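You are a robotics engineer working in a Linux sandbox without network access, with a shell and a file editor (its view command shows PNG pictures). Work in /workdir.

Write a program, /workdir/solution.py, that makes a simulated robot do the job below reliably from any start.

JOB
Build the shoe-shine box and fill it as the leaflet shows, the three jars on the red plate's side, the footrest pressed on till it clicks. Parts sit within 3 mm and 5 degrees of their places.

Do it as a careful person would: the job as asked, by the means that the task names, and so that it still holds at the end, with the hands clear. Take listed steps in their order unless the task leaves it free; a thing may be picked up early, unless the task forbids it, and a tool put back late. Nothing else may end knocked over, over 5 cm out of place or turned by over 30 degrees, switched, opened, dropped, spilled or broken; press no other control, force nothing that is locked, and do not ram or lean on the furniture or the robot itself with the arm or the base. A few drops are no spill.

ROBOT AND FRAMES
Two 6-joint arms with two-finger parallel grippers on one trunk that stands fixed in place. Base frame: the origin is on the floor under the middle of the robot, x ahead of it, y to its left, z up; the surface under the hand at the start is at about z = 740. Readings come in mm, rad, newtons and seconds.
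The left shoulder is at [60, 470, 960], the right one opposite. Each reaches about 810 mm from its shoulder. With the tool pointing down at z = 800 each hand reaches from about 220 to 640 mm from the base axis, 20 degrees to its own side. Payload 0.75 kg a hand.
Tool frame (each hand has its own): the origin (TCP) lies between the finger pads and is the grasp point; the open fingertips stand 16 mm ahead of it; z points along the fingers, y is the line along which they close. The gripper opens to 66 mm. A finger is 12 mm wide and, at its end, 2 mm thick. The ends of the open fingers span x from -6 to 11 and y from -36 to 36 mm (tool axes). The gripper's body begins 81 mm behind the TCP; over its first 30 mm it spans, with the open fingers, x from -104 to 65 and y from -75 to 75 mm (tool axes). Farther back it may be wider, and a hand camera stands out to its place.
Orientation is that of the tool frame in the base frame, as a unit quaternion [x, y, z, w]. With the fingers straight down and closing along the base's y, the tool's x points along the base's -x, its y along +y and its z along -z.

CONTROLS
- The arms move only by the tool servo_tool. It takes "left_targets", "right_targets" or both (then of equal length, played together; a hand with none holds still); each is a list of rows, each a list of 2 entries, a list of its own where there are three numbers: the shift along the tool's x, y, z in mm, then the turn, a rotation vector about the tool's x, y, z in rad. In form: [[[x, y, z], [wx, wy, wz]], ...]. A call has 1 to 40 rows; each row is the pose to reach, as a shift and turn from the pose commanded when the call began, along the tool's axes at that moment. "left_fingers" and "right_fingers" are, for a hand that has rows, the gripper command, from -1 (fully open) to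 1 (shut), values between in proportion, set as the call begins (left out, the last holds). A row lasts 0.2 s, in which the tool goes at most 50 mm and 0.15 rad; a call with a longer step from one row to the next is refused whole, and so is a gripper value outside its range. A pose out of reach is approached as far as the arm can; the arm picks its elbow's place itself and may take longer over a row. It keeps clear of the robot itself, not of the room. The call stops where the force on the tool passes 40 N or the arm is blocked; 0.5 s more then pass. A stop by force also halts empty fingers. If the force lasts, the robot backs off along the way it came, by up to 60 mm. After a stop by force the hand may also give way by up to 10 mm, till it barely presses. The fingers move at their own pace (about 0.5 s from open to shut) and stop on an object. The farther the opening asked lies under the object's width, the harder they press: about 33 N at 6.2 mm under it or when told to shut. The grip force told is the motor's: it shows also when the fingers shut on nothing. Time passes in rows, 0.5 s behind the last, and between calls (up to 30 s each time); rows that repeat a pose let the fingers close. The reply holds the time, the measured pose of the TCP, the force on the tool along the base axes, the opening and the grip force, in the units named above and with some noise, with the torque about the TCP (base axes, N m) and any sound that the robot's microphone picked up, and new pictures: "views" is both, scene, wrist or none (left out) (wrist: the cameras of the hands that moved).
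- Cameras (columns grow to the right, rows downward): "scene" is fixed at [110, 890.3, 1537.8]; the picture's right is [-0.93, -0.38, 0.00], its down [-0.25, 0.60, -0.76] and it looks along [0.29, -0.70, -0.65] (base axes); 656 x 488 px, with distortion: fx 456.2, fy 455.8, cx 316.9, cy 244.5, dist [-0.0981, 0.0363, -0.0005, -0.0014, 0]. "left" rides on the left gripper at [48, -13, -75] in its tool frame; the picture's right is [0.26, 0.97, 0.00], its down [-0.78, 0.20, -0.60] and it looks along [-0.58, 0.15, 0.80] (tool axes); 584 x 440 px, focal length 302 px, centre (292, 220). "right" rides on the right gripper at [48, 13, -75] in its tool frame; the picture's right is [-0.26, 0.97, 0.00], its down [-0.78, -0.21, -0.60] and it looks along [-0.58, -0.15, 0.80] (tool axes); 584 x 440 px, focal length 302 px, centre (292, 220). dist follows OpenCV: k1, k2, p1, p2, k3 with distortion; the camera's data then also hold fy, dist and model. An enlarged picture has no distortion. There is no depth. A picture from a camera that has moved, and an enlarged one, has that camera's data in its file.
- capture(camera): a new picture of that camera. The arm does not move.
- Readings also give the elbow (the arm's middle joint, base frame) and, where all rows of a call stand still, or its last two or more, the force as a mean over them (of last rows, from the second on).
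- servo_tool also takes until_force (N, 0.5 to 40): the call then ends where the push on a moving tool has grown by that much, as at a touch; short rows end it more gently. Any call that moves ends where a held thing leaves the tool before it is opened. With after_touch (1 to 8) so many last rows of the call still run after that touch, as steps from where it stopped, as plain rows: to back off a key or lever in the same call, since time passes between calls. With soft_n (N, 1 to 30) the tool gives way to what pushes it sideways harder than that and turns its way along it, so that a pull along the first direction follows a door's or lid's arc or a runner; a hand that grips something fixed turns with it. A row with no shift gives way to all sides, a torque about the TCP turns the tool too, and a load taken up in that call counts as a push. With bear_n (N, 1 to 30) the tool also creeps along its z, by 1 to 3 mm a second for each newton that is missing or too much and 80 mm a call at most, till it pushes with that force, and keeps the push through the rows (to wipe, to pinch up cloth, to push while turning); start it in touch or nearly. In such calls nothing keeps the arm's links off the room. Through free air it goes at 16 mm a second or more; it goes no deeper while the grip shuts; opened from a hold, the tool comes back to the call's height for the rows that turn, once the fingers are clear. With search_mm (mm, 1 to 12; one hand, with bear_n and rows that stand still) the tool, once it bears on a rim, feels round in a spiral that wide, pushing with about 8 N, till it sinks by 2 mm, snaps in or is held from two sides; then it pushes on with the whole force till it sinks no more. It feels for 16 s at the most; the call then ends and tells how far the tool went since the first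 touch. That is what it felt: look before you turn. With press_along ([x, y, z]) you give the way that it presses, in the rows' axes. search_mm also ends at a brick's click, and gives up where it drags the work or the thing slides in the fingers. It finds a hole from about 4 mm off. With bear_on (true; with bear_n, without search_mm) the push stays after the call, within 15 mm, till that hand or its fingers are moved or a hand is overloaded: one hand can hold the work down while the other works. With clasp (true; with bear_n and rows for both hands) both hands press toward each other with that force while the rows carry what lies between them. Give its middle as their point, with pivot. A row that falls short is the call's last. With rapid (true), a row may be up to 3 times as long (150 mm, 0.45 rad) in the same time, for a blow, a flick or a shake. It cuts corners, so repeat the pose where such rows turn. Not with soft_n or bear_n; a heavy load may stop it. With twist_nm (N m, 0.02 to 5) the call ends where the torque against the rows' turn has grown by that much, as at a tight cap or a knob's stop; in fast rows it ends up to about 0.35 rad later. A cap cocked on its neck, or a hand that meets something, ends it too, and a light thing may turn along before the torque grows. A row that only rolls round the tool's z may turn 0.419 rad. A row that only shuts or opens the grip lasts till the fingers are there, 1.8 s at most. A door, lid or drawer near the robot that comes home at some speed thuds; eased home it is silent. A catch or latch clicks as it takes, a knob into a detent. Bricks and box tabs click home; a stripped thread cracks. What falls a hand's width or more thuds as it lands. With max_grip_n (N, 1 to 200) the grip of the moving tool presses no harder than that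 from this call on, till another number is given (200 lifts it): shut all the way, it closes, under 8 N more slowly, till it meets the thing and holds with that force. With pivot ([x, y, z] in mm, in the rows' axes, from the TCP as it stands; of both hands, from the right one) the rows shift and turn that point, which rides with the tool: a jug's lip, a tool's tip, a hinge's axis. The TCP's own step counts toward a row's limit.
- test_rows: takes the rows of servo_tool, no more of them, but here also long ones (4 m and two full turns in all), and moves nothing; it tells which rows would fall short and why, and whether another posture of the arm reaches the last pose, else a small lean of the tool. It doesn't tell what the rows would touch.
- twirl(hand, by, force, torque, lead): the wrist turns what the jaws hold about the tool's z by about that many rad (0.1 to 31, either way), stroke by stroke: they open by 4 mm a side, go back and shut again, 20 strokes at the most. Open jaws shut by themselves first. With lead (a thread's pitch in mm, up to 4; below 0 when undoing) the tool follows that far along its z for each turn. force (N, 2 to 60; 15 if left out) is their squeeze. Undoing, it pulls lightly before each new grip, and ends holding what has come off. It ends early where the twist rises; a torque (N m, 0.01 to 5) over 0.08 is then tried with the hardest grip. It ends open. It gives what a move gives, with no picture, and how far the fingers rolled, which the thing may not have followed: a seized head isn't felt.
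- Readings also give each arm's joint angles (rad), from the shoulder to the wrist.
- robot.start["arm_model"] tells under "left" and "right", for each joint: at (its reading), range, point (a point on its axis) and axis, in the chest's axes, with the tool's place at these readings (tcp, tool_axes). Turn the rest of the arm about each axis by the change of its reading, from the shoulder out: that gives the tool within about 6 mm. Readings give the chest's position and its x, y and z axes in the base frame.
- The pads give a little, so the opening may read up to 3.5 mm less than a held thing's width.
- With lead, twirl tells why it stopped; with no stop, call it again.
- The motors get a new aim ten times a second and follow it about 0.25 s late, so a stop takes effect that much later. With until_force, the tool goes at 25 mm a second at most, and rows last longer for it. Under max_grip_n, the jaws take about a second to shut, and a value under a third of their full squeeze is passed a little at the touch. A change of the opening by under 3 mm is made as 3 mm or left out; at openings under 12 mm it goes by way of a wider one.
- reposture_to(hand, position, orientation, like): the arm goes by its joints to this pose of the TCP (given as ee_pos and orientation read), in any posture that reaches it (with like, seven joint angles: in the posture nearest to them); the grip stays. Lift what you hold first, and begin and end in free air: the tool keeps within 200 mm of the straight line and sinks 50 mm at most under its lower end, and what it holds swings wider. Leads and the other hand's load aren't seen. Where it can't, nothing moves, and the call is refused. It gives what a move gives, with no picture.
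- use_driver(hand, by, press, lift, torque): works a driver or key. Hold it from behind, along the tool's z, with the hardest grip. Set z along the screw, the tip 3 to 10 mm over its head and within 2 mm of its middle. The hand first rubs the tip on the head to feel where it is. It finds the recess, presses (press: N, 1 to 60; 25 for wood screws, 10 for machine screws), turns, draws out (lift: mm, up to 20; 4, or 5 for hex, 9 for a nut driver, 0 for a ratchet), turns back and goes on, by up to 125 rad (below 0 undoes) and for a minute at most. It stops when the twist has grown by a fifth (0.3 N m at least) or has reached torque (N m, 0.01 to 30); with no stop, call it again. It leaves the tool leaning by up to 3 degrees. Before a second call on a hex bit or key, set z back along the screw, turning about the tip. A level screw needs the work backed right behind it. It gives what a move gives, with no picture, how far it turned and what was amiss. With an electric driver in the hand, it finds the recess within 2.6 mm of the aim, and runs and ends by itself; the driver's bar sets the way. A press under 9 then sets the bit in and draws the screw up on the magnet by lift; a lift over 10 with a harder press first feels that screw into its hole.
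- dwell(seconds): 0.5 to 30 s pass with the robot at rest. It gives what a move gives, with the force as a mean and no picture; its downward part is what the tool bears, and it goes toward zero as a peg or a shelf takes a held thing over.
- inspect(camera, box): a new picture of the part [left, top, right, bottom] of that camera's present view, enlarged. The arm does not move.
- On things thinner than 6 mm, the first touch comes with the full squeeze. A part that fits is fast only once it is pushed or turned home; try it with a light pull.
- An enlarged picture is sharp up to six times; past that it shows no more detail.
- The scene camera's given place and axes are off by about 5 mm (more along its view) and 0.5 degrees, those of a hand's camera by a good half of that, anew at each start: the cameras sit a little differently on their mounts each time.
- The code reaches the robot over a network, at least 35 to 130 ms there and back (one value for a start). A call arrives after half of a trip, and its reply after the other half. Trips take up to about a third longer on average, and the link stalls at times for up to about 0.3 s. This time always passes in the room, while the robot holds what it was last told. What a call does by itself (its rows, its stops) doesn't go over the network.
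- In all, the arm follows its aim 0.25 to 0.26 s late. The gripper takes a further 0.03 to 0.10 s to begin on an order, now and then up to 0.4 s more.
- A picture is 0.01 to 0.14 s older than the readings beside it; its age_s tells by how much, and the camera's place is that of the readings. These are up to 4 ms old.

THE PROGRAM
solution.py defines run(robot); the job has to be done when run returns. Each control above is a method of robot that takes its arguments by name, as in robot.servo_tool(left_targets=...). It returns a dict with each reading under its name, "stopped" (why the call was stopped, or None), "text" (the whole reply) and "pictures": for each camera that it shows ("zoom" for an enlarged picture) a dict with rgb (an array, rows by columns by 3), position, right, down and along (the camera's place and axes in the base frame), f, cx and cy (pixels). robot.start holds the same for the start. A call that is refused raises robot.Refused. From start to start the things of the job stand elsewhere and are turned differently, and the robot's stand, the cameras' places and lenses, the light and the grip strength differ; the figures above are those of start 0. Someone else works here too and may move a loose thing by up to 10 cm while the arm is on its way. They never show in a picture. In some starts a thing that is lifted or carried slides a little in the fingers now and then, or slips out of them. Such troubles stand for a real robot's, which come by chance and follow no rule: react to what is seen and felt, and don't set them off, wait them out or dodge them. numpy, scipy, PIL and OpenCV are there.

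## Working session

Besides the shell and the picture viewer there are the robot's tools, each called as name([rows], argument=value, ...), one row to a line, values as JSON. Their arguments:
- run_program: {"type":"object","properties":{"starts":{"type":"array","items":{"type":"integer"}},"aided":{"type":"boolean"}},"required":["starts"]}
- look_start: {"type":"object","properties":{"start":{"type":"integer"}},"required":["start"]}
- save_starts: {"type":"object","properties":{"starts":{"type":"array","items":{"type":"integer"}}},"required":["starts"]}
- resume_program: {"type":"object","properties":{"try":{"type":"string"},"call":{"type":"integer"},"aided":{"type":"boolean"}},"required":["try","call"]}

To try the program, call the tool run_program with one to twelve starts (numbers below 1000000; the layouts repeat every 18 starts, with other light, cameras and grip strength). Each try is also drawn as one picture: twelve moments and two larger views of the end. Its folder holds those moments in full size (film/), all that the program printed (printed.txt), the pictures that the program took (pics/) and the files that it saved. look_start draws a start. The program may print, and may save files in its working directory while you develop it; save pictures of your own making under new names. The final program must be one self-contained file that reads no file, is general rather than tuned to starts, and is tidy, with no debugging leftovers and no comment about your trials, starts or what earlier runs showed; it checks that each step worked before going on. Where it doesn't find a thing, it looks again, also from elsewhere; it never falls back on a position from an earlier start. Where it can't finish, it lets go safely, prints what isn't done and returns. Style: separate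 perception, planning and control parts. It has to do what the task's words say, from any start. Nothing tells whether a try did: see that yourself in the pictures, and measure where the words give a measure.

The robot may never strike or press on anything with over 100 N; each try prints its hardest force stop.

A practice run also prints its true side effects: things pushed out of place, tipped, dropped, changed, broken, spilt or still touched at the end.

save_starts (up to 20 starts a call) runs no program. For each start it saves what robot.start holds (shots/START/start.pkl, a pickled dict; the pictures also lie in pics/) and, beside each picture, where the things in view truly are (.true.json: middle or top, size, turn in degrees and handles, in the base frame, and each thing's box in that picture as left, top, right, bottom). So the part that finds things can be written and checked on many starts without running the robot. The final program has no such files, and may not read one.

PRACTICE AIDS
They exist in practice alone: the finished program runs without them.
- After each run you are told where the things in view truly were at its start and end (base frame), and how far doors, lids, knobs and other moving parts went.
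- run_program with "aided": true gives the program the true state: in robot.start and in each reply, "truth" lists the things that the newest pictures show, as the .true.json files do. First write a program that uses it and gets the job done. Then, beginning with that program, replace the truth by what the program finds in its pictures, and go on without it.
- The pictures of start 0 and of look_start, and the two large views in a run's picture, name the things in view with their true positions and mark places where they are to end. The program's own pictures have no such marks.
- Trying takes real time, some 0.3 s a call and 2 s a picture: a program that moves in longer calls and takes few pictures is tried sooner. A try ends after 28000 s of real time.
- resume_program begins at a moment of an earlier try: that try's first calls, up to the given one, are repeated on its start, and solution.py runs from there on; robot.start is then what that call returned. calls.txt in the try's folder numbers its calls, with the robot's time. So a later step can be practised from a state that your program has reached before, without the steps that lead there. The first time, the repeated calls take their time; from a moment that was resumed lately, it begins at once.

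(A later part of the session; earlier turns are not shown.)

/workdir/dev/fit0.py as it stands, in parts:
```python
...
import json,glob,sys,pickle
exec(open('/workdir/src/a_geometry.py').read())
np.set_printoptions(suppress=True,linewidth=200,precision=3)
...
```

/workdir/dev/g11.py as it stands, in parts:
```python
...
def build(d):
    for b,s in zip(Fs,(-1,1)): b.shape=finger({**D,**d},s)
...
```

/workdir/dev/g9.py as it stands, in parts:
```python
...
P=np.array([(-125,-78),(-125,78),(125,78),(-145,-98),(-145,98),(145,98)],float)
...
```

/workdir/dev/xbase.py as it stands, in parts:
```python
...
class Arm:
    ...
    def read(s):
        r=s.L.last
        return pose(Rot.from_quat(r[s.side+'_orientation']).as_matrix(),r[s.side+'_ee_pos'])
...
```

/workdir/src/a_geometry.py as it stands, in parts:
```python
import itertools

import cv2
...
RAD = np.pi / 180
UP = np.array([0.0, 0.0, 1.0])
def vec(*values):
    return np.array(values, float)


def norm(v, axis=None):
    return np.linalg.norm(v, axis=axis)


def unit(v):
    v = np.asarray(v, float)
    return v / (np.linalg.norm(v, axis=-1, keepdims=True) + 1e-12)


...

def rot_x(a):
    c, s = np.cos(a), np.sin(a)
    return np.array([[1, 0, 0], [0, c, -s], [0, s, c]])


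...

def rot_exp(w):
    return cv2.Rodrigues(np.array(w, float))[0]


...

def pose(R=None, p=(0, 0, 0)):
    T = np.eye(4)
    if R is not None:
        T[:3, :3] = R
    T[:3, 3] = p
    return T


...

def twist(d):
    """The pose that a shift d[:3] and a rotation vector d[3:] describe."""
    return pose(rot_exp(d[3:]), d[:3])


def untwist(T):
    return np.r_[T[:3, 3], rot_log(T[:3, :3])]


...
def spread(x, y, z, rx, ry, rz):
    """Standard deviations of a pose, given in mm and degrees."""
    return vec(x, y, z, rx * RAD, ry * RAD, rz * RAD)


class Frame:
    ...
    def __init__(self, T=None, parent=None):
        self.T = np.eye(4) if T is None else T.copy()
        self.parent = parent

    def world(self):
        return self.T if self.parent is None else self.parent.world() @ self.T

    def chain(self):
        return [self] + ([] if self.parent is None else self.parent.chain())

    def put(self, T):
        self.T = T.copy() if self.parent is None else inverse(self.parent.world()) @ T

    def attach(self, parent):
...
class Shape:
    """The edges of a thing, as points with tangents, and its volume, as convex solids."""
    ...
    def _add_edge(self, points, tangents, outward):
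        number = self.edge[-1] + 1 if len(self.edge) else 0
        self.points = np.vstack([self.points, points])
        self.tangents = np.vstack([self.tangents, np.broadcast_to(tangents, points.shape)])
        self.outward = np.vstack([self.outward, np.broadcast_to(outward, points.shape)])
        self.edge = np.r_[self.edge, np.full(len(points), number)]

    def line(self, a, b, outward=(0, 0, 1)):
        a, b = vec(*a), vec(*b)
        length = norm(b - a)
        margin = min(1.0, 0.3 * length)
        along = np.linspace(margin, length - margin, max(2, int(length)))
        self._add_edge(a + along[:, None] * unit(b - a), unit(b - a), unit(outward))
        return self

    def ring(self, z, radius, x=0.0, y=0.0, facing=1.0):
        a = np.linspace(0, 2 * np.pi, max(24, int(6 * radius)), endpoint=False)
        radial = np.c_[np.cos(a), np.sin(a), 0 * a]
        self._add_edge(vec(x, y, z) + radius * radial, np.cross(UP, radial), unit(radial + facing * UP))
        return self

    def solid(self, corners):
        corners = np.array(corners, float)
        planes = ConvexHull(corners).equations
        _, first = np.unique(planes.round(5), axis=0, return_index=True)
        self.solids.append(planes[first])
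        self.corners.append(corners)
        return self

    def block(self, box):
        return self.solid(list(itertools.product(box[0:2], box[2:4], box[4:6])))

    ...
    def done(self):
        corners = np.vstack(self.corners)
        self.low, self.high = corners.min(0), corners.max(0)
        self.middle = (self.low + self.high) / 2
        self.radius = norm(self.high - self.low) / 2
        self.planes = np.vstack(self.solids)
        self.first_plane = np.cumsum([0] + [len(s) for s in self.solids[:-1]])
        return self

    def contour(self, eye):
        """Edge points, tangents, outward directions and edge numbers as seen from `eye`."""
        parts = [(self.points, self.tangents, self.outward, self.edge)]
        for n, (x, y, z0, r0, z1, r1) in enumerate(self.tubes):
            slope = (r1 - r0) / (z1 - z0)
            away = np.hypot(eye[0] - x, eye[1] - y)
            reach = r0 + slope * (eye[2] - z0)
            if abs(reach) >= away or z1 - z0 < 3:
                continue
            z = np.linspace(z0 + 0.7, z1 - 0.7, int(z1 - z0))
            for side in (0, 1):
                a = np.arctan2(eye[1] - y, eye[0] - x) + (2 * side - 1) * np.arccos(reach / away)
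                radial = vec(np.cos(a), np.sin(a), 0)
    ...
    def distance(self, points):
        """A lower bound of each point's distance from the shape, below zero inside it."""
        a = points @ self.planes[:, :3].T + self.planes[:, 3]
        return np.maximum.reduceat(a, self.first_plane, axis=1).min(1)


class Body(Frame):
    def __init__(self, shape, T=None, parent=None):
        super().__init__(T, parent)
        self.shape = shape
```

View /workdir/dev/v/a.png

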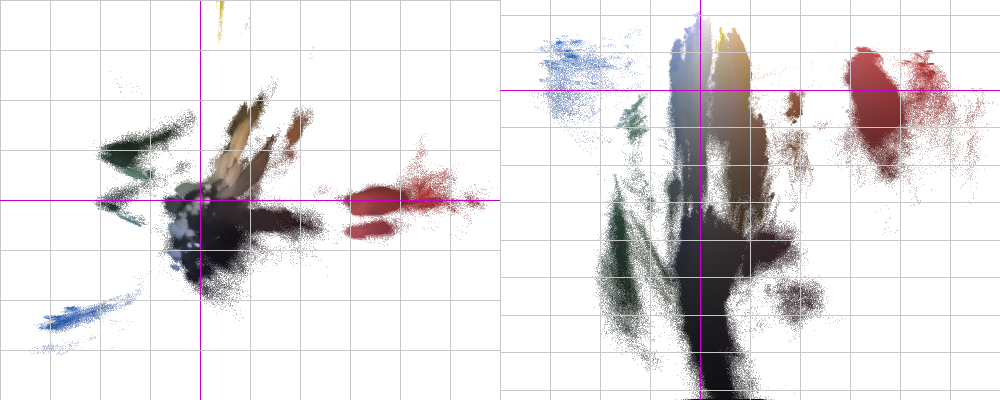

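```bash
cd /workdir; cp src/a_geometry.py dev/geo0.py; sed -i 's#/workdir/src/a_geometry.py#/workdir/dev/geo0.py#' dev/fit0.py
python3 - <<'E'
s=open('/workdir/src/a_geometry.py').read()
a=s.index('def rot_x(a):'); b=s.index('def rot_exp(w):')
s=s[:a]+'''def rotation(axis, angle):
    """Rotation matrices about the axis 0, 1 or 2, for one angle or an array of them."""
    i, j = (axis + 1) % 3, (axis + 2) % 3
    R = np.zeros(np.shape(angle) + (3, 3))
    R[..., axis, axis] = 1
    R[..., i, i] = R[..., j, j] = np.cos(angle)
    R[..., j, i] = np.sin(angle)
    R[..., i, j] = -R[..., j, i]
    return R


rot_x, rot_y, rot_z = (functools.partial(rotation, axis) for axis in range(3))


'''+s[b:]
a=s.index('def pose(R=None'); b=s.index('def twist(d):')
s=s[:a]+'''def pose(R=np.eye(3), p=(0, 0, 0)):
    T = np.zeros(np.broadcast_shapes(np.shape(R)[:-2], np.shape(p)[:-1]) + (4, 4))
    T[..., :3, :3] = R
    T[..., :3, 3] = p
    T[..., 3, 3] = 1
    return T


def shift(x=0.0, y=0.0, z=0.0):
    return pose(p=np.stack(np.broadcast_arrays(x, y, z), -1))


def upright(x, y, z, yaw=0.0):
    return shift(x, y, z) @ pose(rot_z(yaw))


def inverse(T):
    R = np.swapaxes(T[..., :3, :3], -1, -2)
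    return pose(R, -(R @ T[..., :3, 3:])[..., 0])


def apply(T, points):
    origin = T[:3, 3] if T.ndim == 2 else T[..., None, :3, 3]
    return np.asarray(points, float) @ np.swapaxes(T[..., :3, :3], -1, -2) + origin


def adjoint(T):
    """Turns a small motion (shift, turn) in the axes of T into the same motion in its parent's."""
    A = np.zeros((6, 6))
    A[:3, :3] = A[3:, 3:] = T[:3, :3]
    A[:3, 3:] = np.cross(T[:3, 3], T[:3, :3].T).T
    return A


'''+s[b:]
s=s.replace('import itertools\n','import functools\nimport itertools\n')
s=s.replace('''        self.T = T.copy() if self.parent is None else inverse(self.parent.world()) @ T
''','''        T = T if self.parent is None else inverse(self.parent.world()) @ T
        self.T = twist(untwist(T))
''')
s=s.replace('''        self.parent = parent
        self.put(T)
''','''        self.parent = parent
        self.put(T)

    def motions(self):
        """How the frame moves in the base frame with each of its unknown errors."""
        return adjoint(self.world())

    def correct(self, errors):
        self.T = self.T @ twist(errors)
''')
s=s[:s.index('class Body(Frame):')].rstrip()+'\n'
s=s.replace('''    def solid(self, corners):''','''    def outline(self, corners, z, facing=1.0):
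        """Edges along a level polygon, whose corners run anticlockwise round the material."""
        for a, b in zip(corners, np.roll(corners, -1, axis=0)):
            self.line((*a, z), (*b, z), unit((b[1] - a[1], a[0] - b[0], 0)) + facing * UP)
        return self

    def solid(self, corners):''')
s=s.replace('''    def ring(self, z, radius, x=0.0, y=0.0, facing=1.0):
        a = np.linspace(0, 2 * np.pi, max(24, int(6 * radius)), endpoint=False)
        radial = np.c_[np.cos(a), np.sin(a), 0 * a]
        self._add_edge(vec(x, y, z) + radius * radial, np.cross(UP, radial), unit(radial + facing * UP))
''','''    def ring(self, z, radius, x=0.0, y=0.0, facing=1.0):
        """A level circle; a radius below zero makes it the rim of a hole."""
        a = np.linspace(0, 2 * np.pi, max(24, int(6 * abs(radius))), endpoint=False)
        radial = np.c_[np.cos(a), np.sin(a), 0 * a]
        self._add_edge(vec(x, y, z) + radius * radial, np.cross(UP, radial), unit(radial + facing * UP))
''')
s=s.replace('''        self.first_plane = np.cumsum([0] + [len(s) for s in self.solids[:-1]])
        return self
''','''        self.first_plane = np.cumsum([0] + [len(s) for s in self.solids[:-1]])
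        return self

    def skin(self, spacing):
        """Points all over the surface, about `spacing` apart."""
        points = [np.vstack(self.corners)]
        for corners in self.corners:
            for a, b, c in corners[ConvexHull(corners).simplices]:
                n = int(2 * max(norm(a - b), norm(b - c), norm(a - c)) / spacing) + 1
                i, j = np.triu_indices(n + 1)
                points.append(a + np.outer(i / n, b - a) + np.outer(1 - j / n, c - a))
        points = np.vstack(points)
        points = points[self.distance(points) > -0.01]
        return points[np.unique((points / spacing).round(), axis=0, return_index=True)[1]]
''')
open('/workdir/src/a_geometry.py','w').write(s)
E
cat > src/b_robot.py <<'E'


# ======================================================================================
# The robot's build
# ======================================================================================

SIDES = ("left", "right")
SHOULDER = {"left": vec(60, 470, 960), "right": vec(60, -470, 960)}
HANDED = {"left": -1.0, "right": 1.0}
ELBOW_OFFSET, FOREARM, HAND_LENGTH = vec(60, 0, 300), 300.0, 199.8
JOINT_AXES = (2, 1, 1, 0, 1, 0)
JOINT_LOW = vec(-0.9, -1.7, 0.5, -2.9, 0.3, -2.95)
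JOINT_HIGH = vec(2.2, 1.12, 2.7, 2.9, 2.1, 2.95)
FLANGE = pose(rot_y(np.pi / 2), (HAND_LENGTH, 0, 0))
FINGERS_DOWN = np.diag([-1.0, 1.0, -1.0])
FINGER_TIP = vec(3.3, 0, 16)
FULL_GAP = 66.0
CAMERA_MOUNT = {"left": pose(rot_exp(vec(-31.2, -24.0, 72.42) * RAD), (48.3, -13, -74.8)),
                "right": pose(rot_exp(vec(-25.7, -33.42, 100.8) * RAD), (48.3, 13, -74.8))}
FOCAL, PICTURE_SIZE = 302.1, vec(584, 440)


def joint_frames(side, q):
    """The frames behind the six joints and, last, the tool's; q may hold many postures."""
    q = np.asarray(q, float)
    places = (SHOULDER[side], (0, 0, 0), ELBOW_OFFSET, (FOREARM, 0, 0), (0, 0, 0), (0, 0, 0))
    frames = [np.eye(4)]
    for k, (axis, place) in enumerate(zip(JOINT_AXES, places)):
        angle = q[..., k] * (1 if axis == 1 else HANDED[side]) - (k == 2) * np.pi / 2
        frames.append(frames[-1] @ pose(rotation(axis, angle), place))
    return frames[1:] + [frames[-1] @ FLANGE]


def tool_pose(side, q):
    return joint_frames(side, q)[-1]


def joint_motions(side, q):
    """The tool's motion (shift at the base's origin, turn) for each joint, as columns."""
    return np.array([adjoint(T)[:, 3 + axis] * (1 if axis == 1 else HANDED[side])
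                     for T, axis in zip(joint_frames(side, q), JOINT_AXES)]).T


def joints_for(side, T):
    """The elbow-up postures for the tool poses T; out of reach, the elbow is straight."""
    upper = norm(ELBOW_OFFSET)
    bend = np.arctan2(ELBOW_OFFSET[0], ELBOW_OFFSET[2])
    wrist = T[..., :3, 3] - HAND_LENGTH * T[..., :3, 2] - SHOULDER[side]
    d = norm(wrist, -1)
    waist = np.arctan2(wrist[..., 1], wrist[..., 0])
    shoulder = (np.arccos(wrist[..., 2] / d) - bend
                - np.arccos(np.clip((upper ** 2 + d ** 2 - FOREARM ** 2) / (2 * upper * d), -1, 1)))
    elbow = np.pi + bend - np.arccos(np.clip((upper ** 2 + FOREARM ** 2 - d ** 2) / (2 * upper * FOREARM), -1, 1))
    M = rot_y(np.pi / 2 - shoulder - elbow) @ rot_z(-waist) @ T[..., :3, :3] @ FLANGE[:3, :3].T
    g = HANDED[side]
    return np.stack([g * waist, shoulder, elbow, g * np.arctan2(M[..., 1, 0], -M[..., 2, 0]),
                     np.arccos(np.clip(M[..., 0, 0], -1, 1)), g * np.arctan2(M[..., 0, 1], M[..., 0, 2])], -1)


def joint_room(q):
    """How far, in rad, a posture is from the nearest end of the joints' useful ranges."""
    return np.minimum(q - JOINT_LOW, JOINT_HIGH - q).min(-1)


def weight_torques(side, q):
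    """What the arm's own weight puts on each joint, in N m."""
    frames = joint_frames(side, q)
    centres = {1: apply(frames[1], ELBOW_OFFSET / 2), 2: apply(frames[2], (FOREARM / 2, 0, 0)),
               4: apply(frames[4], (90, 0, 0))}
    motions = joint_motions(side, q)
    torques = np.zeros(6)
    for link, centre in centres.items():
        rise = motions[2] + np.cross(motions[3:].T, centre)[:, 2]
        torques[:link + 1] -= 0.008 * rise[:link + 1]
    return torques


def finger_shape(sign):
    """One finger, with the inner face of its tip at y = 0."""
    def section(z, x0, x1, y0, y1):
        return np.array([(x0, y0, z), (x1, y0, z), (x1, y1, z), (x0, y1, z)]) * (1, sign, 1)

    tip, middle = section(16, -1.54, 8.25, 0, 2.16), section(-25, -15.57, 16.89, 3.72, 18.86)
    root = section(-60, -28, 28, 6.9, 30)
    shape = Shape().line(tip[0], tip[1])
    for k in (0, 2):
        shape.line(tip[k], middle[k] + 0.3 * (middle[k] - tip[k]), middle[k] - middle.mean(0))
    shape.solid(np.r_[tip, middle]).solid(np.r_[middle, root])
    return shape.solid(np.r_[root, section(-80, -18, 23, 6.9, 30)]).done()


FINGER_SHAPES = {sign: finger_shape(sign) for sign in (-1, 1)}
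PALM_SHAPE = (Shape().block((-16, 28, -77, 77, -105, -80)).block((28, 66, -36, 36, -108, -74))
              .block((-112, -38, -28, 28, -145, -101)).block((-38, 38, -36, 36, -235, -100)).done())
FOREARM_SHAPE = Shape().block((-35, FOREARM, -36, 36, -28, 28)).done()
UPPER_ARM_SHAPE = Shape().block((-30, 30, -45, 45, 0, 330)).block((-30, 90, -45, 45, 270, 330)).done()


class Linkage(Frame):
    """Where a tool truly is: its reading, corrected for the errors of the arm's build.

    The errors are the joints' offsets, their sag under the arm's weight, a rest that changes
    as the arm moves, and the shoulder's own place.
    """

    OFFSET, SAG, REST, BASE = slice(0, 6), slice(6, 12), slice(12, 18), slice(18, 24)
    REST_SPREAD = vec(0.06, 0.06, 0.06, 0.08, 0.08, 0.08) * RAD
    SPREAD = np.r_[np.full(6, 1.5 * RAD), vec(0, 0.001, 0.002, 0.004, 0.004, 0), REST_SPREAD,
                   spread(3, 3, 3, 0.2, 0.2, 0.01)]

    def __init__(self, side):
        super().__init__()
        self.side = side
        self.errors = np.zeros(len(self.SPREAD))
        self.q, self.reading = np.zeros(6), np.eye(4)

    def offsets(self, q):
        e = self.errors
        return e[self.OFFSET] + e[self.SAG] * weight_torques(self.side, q) + e[self.REST]

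    def base(self):
        return pose(p=SHOULDER[self.side]) @ twist(self.errors[self.BASE]) @ pose(p=-SHOULDER[self.side])

    def true_pose(self, q):
        return self.base() @ tool_pose(self.side, q + self.offsets(q))

    def readings_for(self, T):
        """The joint readings at which the tool truly has the pose T."""
        q = joints_for(self.side, inverse(self.base()) @ T)
        return q - self.offsets(q - self.errors[self.OFFSET])

    def note(self, q, reading):
        self.q, self.reading = q, reading
        self.correct(0)

    def motions(self):
        joints = adjoint(self.base()) @ joint_motions(self.side, self.q + self.offsets(self.q))
        return np.c_[joints, joints * weight_torques(self.side, self.q), joints,
                     adjoint(pose(p=SHOULDER[self.side]))]

    def correct(self, errors):
        self.errors = self.errors + errors
        self.T = self.true_pose(self.q) @ inverse(tool_pose(self.side, self.q)) @ self.reading
E
cat > src/d_belief.py <<'E'


# ======================================================================================
# Perception: what is known, and how well
# ======================================================================================

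class Belief:
    """A Kalman filter over the small errors of all frames: arms, cameras and things."""

    def __init__(self):
        self.P = np.zeros((0, 0))
        self.slots = {}

    def add(self, frame, deviations):
        """Begins anew with a frame, whose errors have these standard deviations."""
        if frame not in self.slots:
            self.slots[frame] = slice(len(self.P), len(self.P) + len(deviations))
            self.P = np.pad(self.P, (0, len(deviations)))
        self.fade(frame, 0.0, deviations)

    def fade(self, frame, kept, deviations):
        """Keeps a share of a frame's errors and adds fresh ones."""
        slot = self.slots[frame]
        scale = np.ones(len(self.P))
        scale[slot] = kept
        self.P *= np.outer(scale, scale)
        self.P[slot, slot] += np.diag(np.square(deviations))

    def loosen(self, frame, deviations, at=np.eye(4)):
        """Allows for an unknown small move of a frame about the pose `at` in it."""
        slot = self.slots[frame]
        root = adjoint(at) * deviations
        self.P[slot, slot] += root @ root.T

    def jacobian(self, frame, reference=None):
        """How the errors move `frame` against `reference`, in the frame's own axes."""
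        J = np.zeros((6, len(self.P)))
        chain, other = frame.chain(), reference.chain() if reference else []
        for link in chain + other:
            if link in self.slots and (link in chain) != (link in other):
                J[:, self.slots[link]] = link.motions() * (1 if link in chain else -1)
        return adjoint(inverse(frame.world())) @ J

    def doubt(self, frame, reference=None):
        J = self.jacobian(frame, reference)
        return J @ self.P @ J.T

    def attach(self, frame, parent):
        J = self.jacobian(frame, parent)
        change = np.eye(len(self.P))
        change[self.slots[frame]] = J
        self.P = change @ self.P @ change.T
        frame.attach(parent)

    def update(self, frame, reference, measured, information):
        """Takes in a pose of `frame` in `reference`, measured with that information matrix."""
        made = np.zeros(len(self.P))
        for _ in range(3):
            J = self.jacobian(frame, reference)
            present = frame.world() if reference is None else inverse(reference.world()) @ frame.world()
            gain = self.P @ J.T @ np.linalg.solve(np.eye(6) + information @ J @ self.P @ J.T, information)
            step = gain @ (untwist(inverse(present) @ measured) + J @ made) - made
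            for link, slot in self.slots.items():
                link.correct(step[slot])
            made += step
        self.P -= gain @ J @ self.P
        self.P = (self.P + self.P.T) / 2

    def tell(self, frame, reference, measured, deviations, at=np.eye(4)):
        """As update, with standard deviations that hold at the pose `at` in the frame."""
        root = adjoint(inverse(at)) / deviations[:, None]
        self.update(frame, reference, measured, root.T @ root)
E
cat dev/g8.py | head -40; cat dev/g9.py | head -30
```

```text
__name__='x'
exec(open('/workdir/dev/g3.py').read())
def tcp(e,side):
    s=e['state']; q=np.delete(s[side+'_joint angles'],2); Tt=pose(Rotation.from_quat(s[side+'_orientation']).as_matrix(),s[side+'_ee_pos'])
    off={'left':[-.97,.45,-.7,1.34,1.66,1.05],'right':[.28,-.32,.56,-.25,-1.03,-.71]}[side]
    return fk(side,q+np.array(off)*RAD)@inverse(fk(side,q))@Tt
ims=[]
for n,ax in ((3,0),(5,1),(7,1)):
    v=View(L[n]); cal(v,'left'); T=tcp(L[n],'right'); k=3
    A,Z=np.meshgrid(np.arange(-130,130,1/k),np.arange(-260,30,1/k)); P=np.dstack([A*(ax==0),A*(ax==1),Z]); U=v.project(apply(T,P)).astype(np.float32)
    im=cv2.remap((255*(v.rgb[:,:,::-1]/255.)**.6).astype(np.uint8),U[...,0],U[...,1],cv2.INTER_CUBIC)
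    for x in range(-130,130,10): im[:,(x+130)*k]=im[:,(x+130)*k]*.6+((0,0,100) if x%50==0 else 0)
    for y in range(-260,30,10): im[(y+260)*k]=im[(y+260)*k]*.6+((0,0,100) if y%50==0 else 0)
    ims.append(im); print(apply(inverse(T),v.T[:3,3]))
sheet(ims,3,'a')
exec(open('/workdir/dev/fit0.py').read())
L=load(10)
a=View(L[25]); 
U=np.array([(519,1096),(517,1297),(207,1297),(545,1067),(542,1325),(183,1324)],float); U[:,1]-=840; U=(U+.5)/3.5-.5+(100,90)
P=np.array([(-125,-78),(-125,78),(125,78),(-145,-98),(-145,98),(145,98)],float)
H,_=cv2.findHomography(P,U)
k=5; X,Y=np.meshgrid(np.arange(-160,160,1/k),np.arange(110,-110,-1/k)); u=cv2.perspectiveTransform(np.dstack([X,Y]),H)
ims=[]
for n in (25,26):
    v=View(L[n]); w=((u+.5-a.c)/a.f); R=v.T[:3,:3].T@a.T[:3,:3]; q=np.dstack([w,w[...,0]*0+1])@R.T; w=(q[...,:2]/q[...,2:]*v.f+v.c-.5).astype(np.float32)
    im=cv2.remap((255*(v.rgb[:,:,::-1]/255.)**.7).astype(np.uint8),w[...,0],w[...,1],cv2.INTER_CUBIC)
    for x,y,r in [(x,y,23.5) for x in(-80,0,80) for y in(-39,39)]+[(x,y,5) for x in(-125,125) for y in(-78,78)]: cv2.circle(im,(int((x+160)*k),int((110-y)*k)),int(r*k),(0,255,255),1)
    for x in (-145,-139,-111,-102,-84,-70,-56,-43,-37,26,37,43,68,102,111,145): cv2.line(im,((x+160)*k,500),((x+160)*k,600),(0,255,255))
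    ims.append(im)
sheet(ims,1,'a')
for run in (7,10):
  L=load(run)
  for n,e in list(L.items())[::4]:
    for cam,p in e['r']['pics'].items():
        h=e['kw'].get('camera',cam)
        if h in('left','right') and n<50:
            s=e['state']; Tt=pose(Rotation.from_quat(s[h+'_orientation']).as_matrix(),s[h+'_ee_pos']); M=inverse(Tt)@campose(p); print(run,n,h,M[:3,3].round(1),rot_log(M[:3,:3])/RAD)
```

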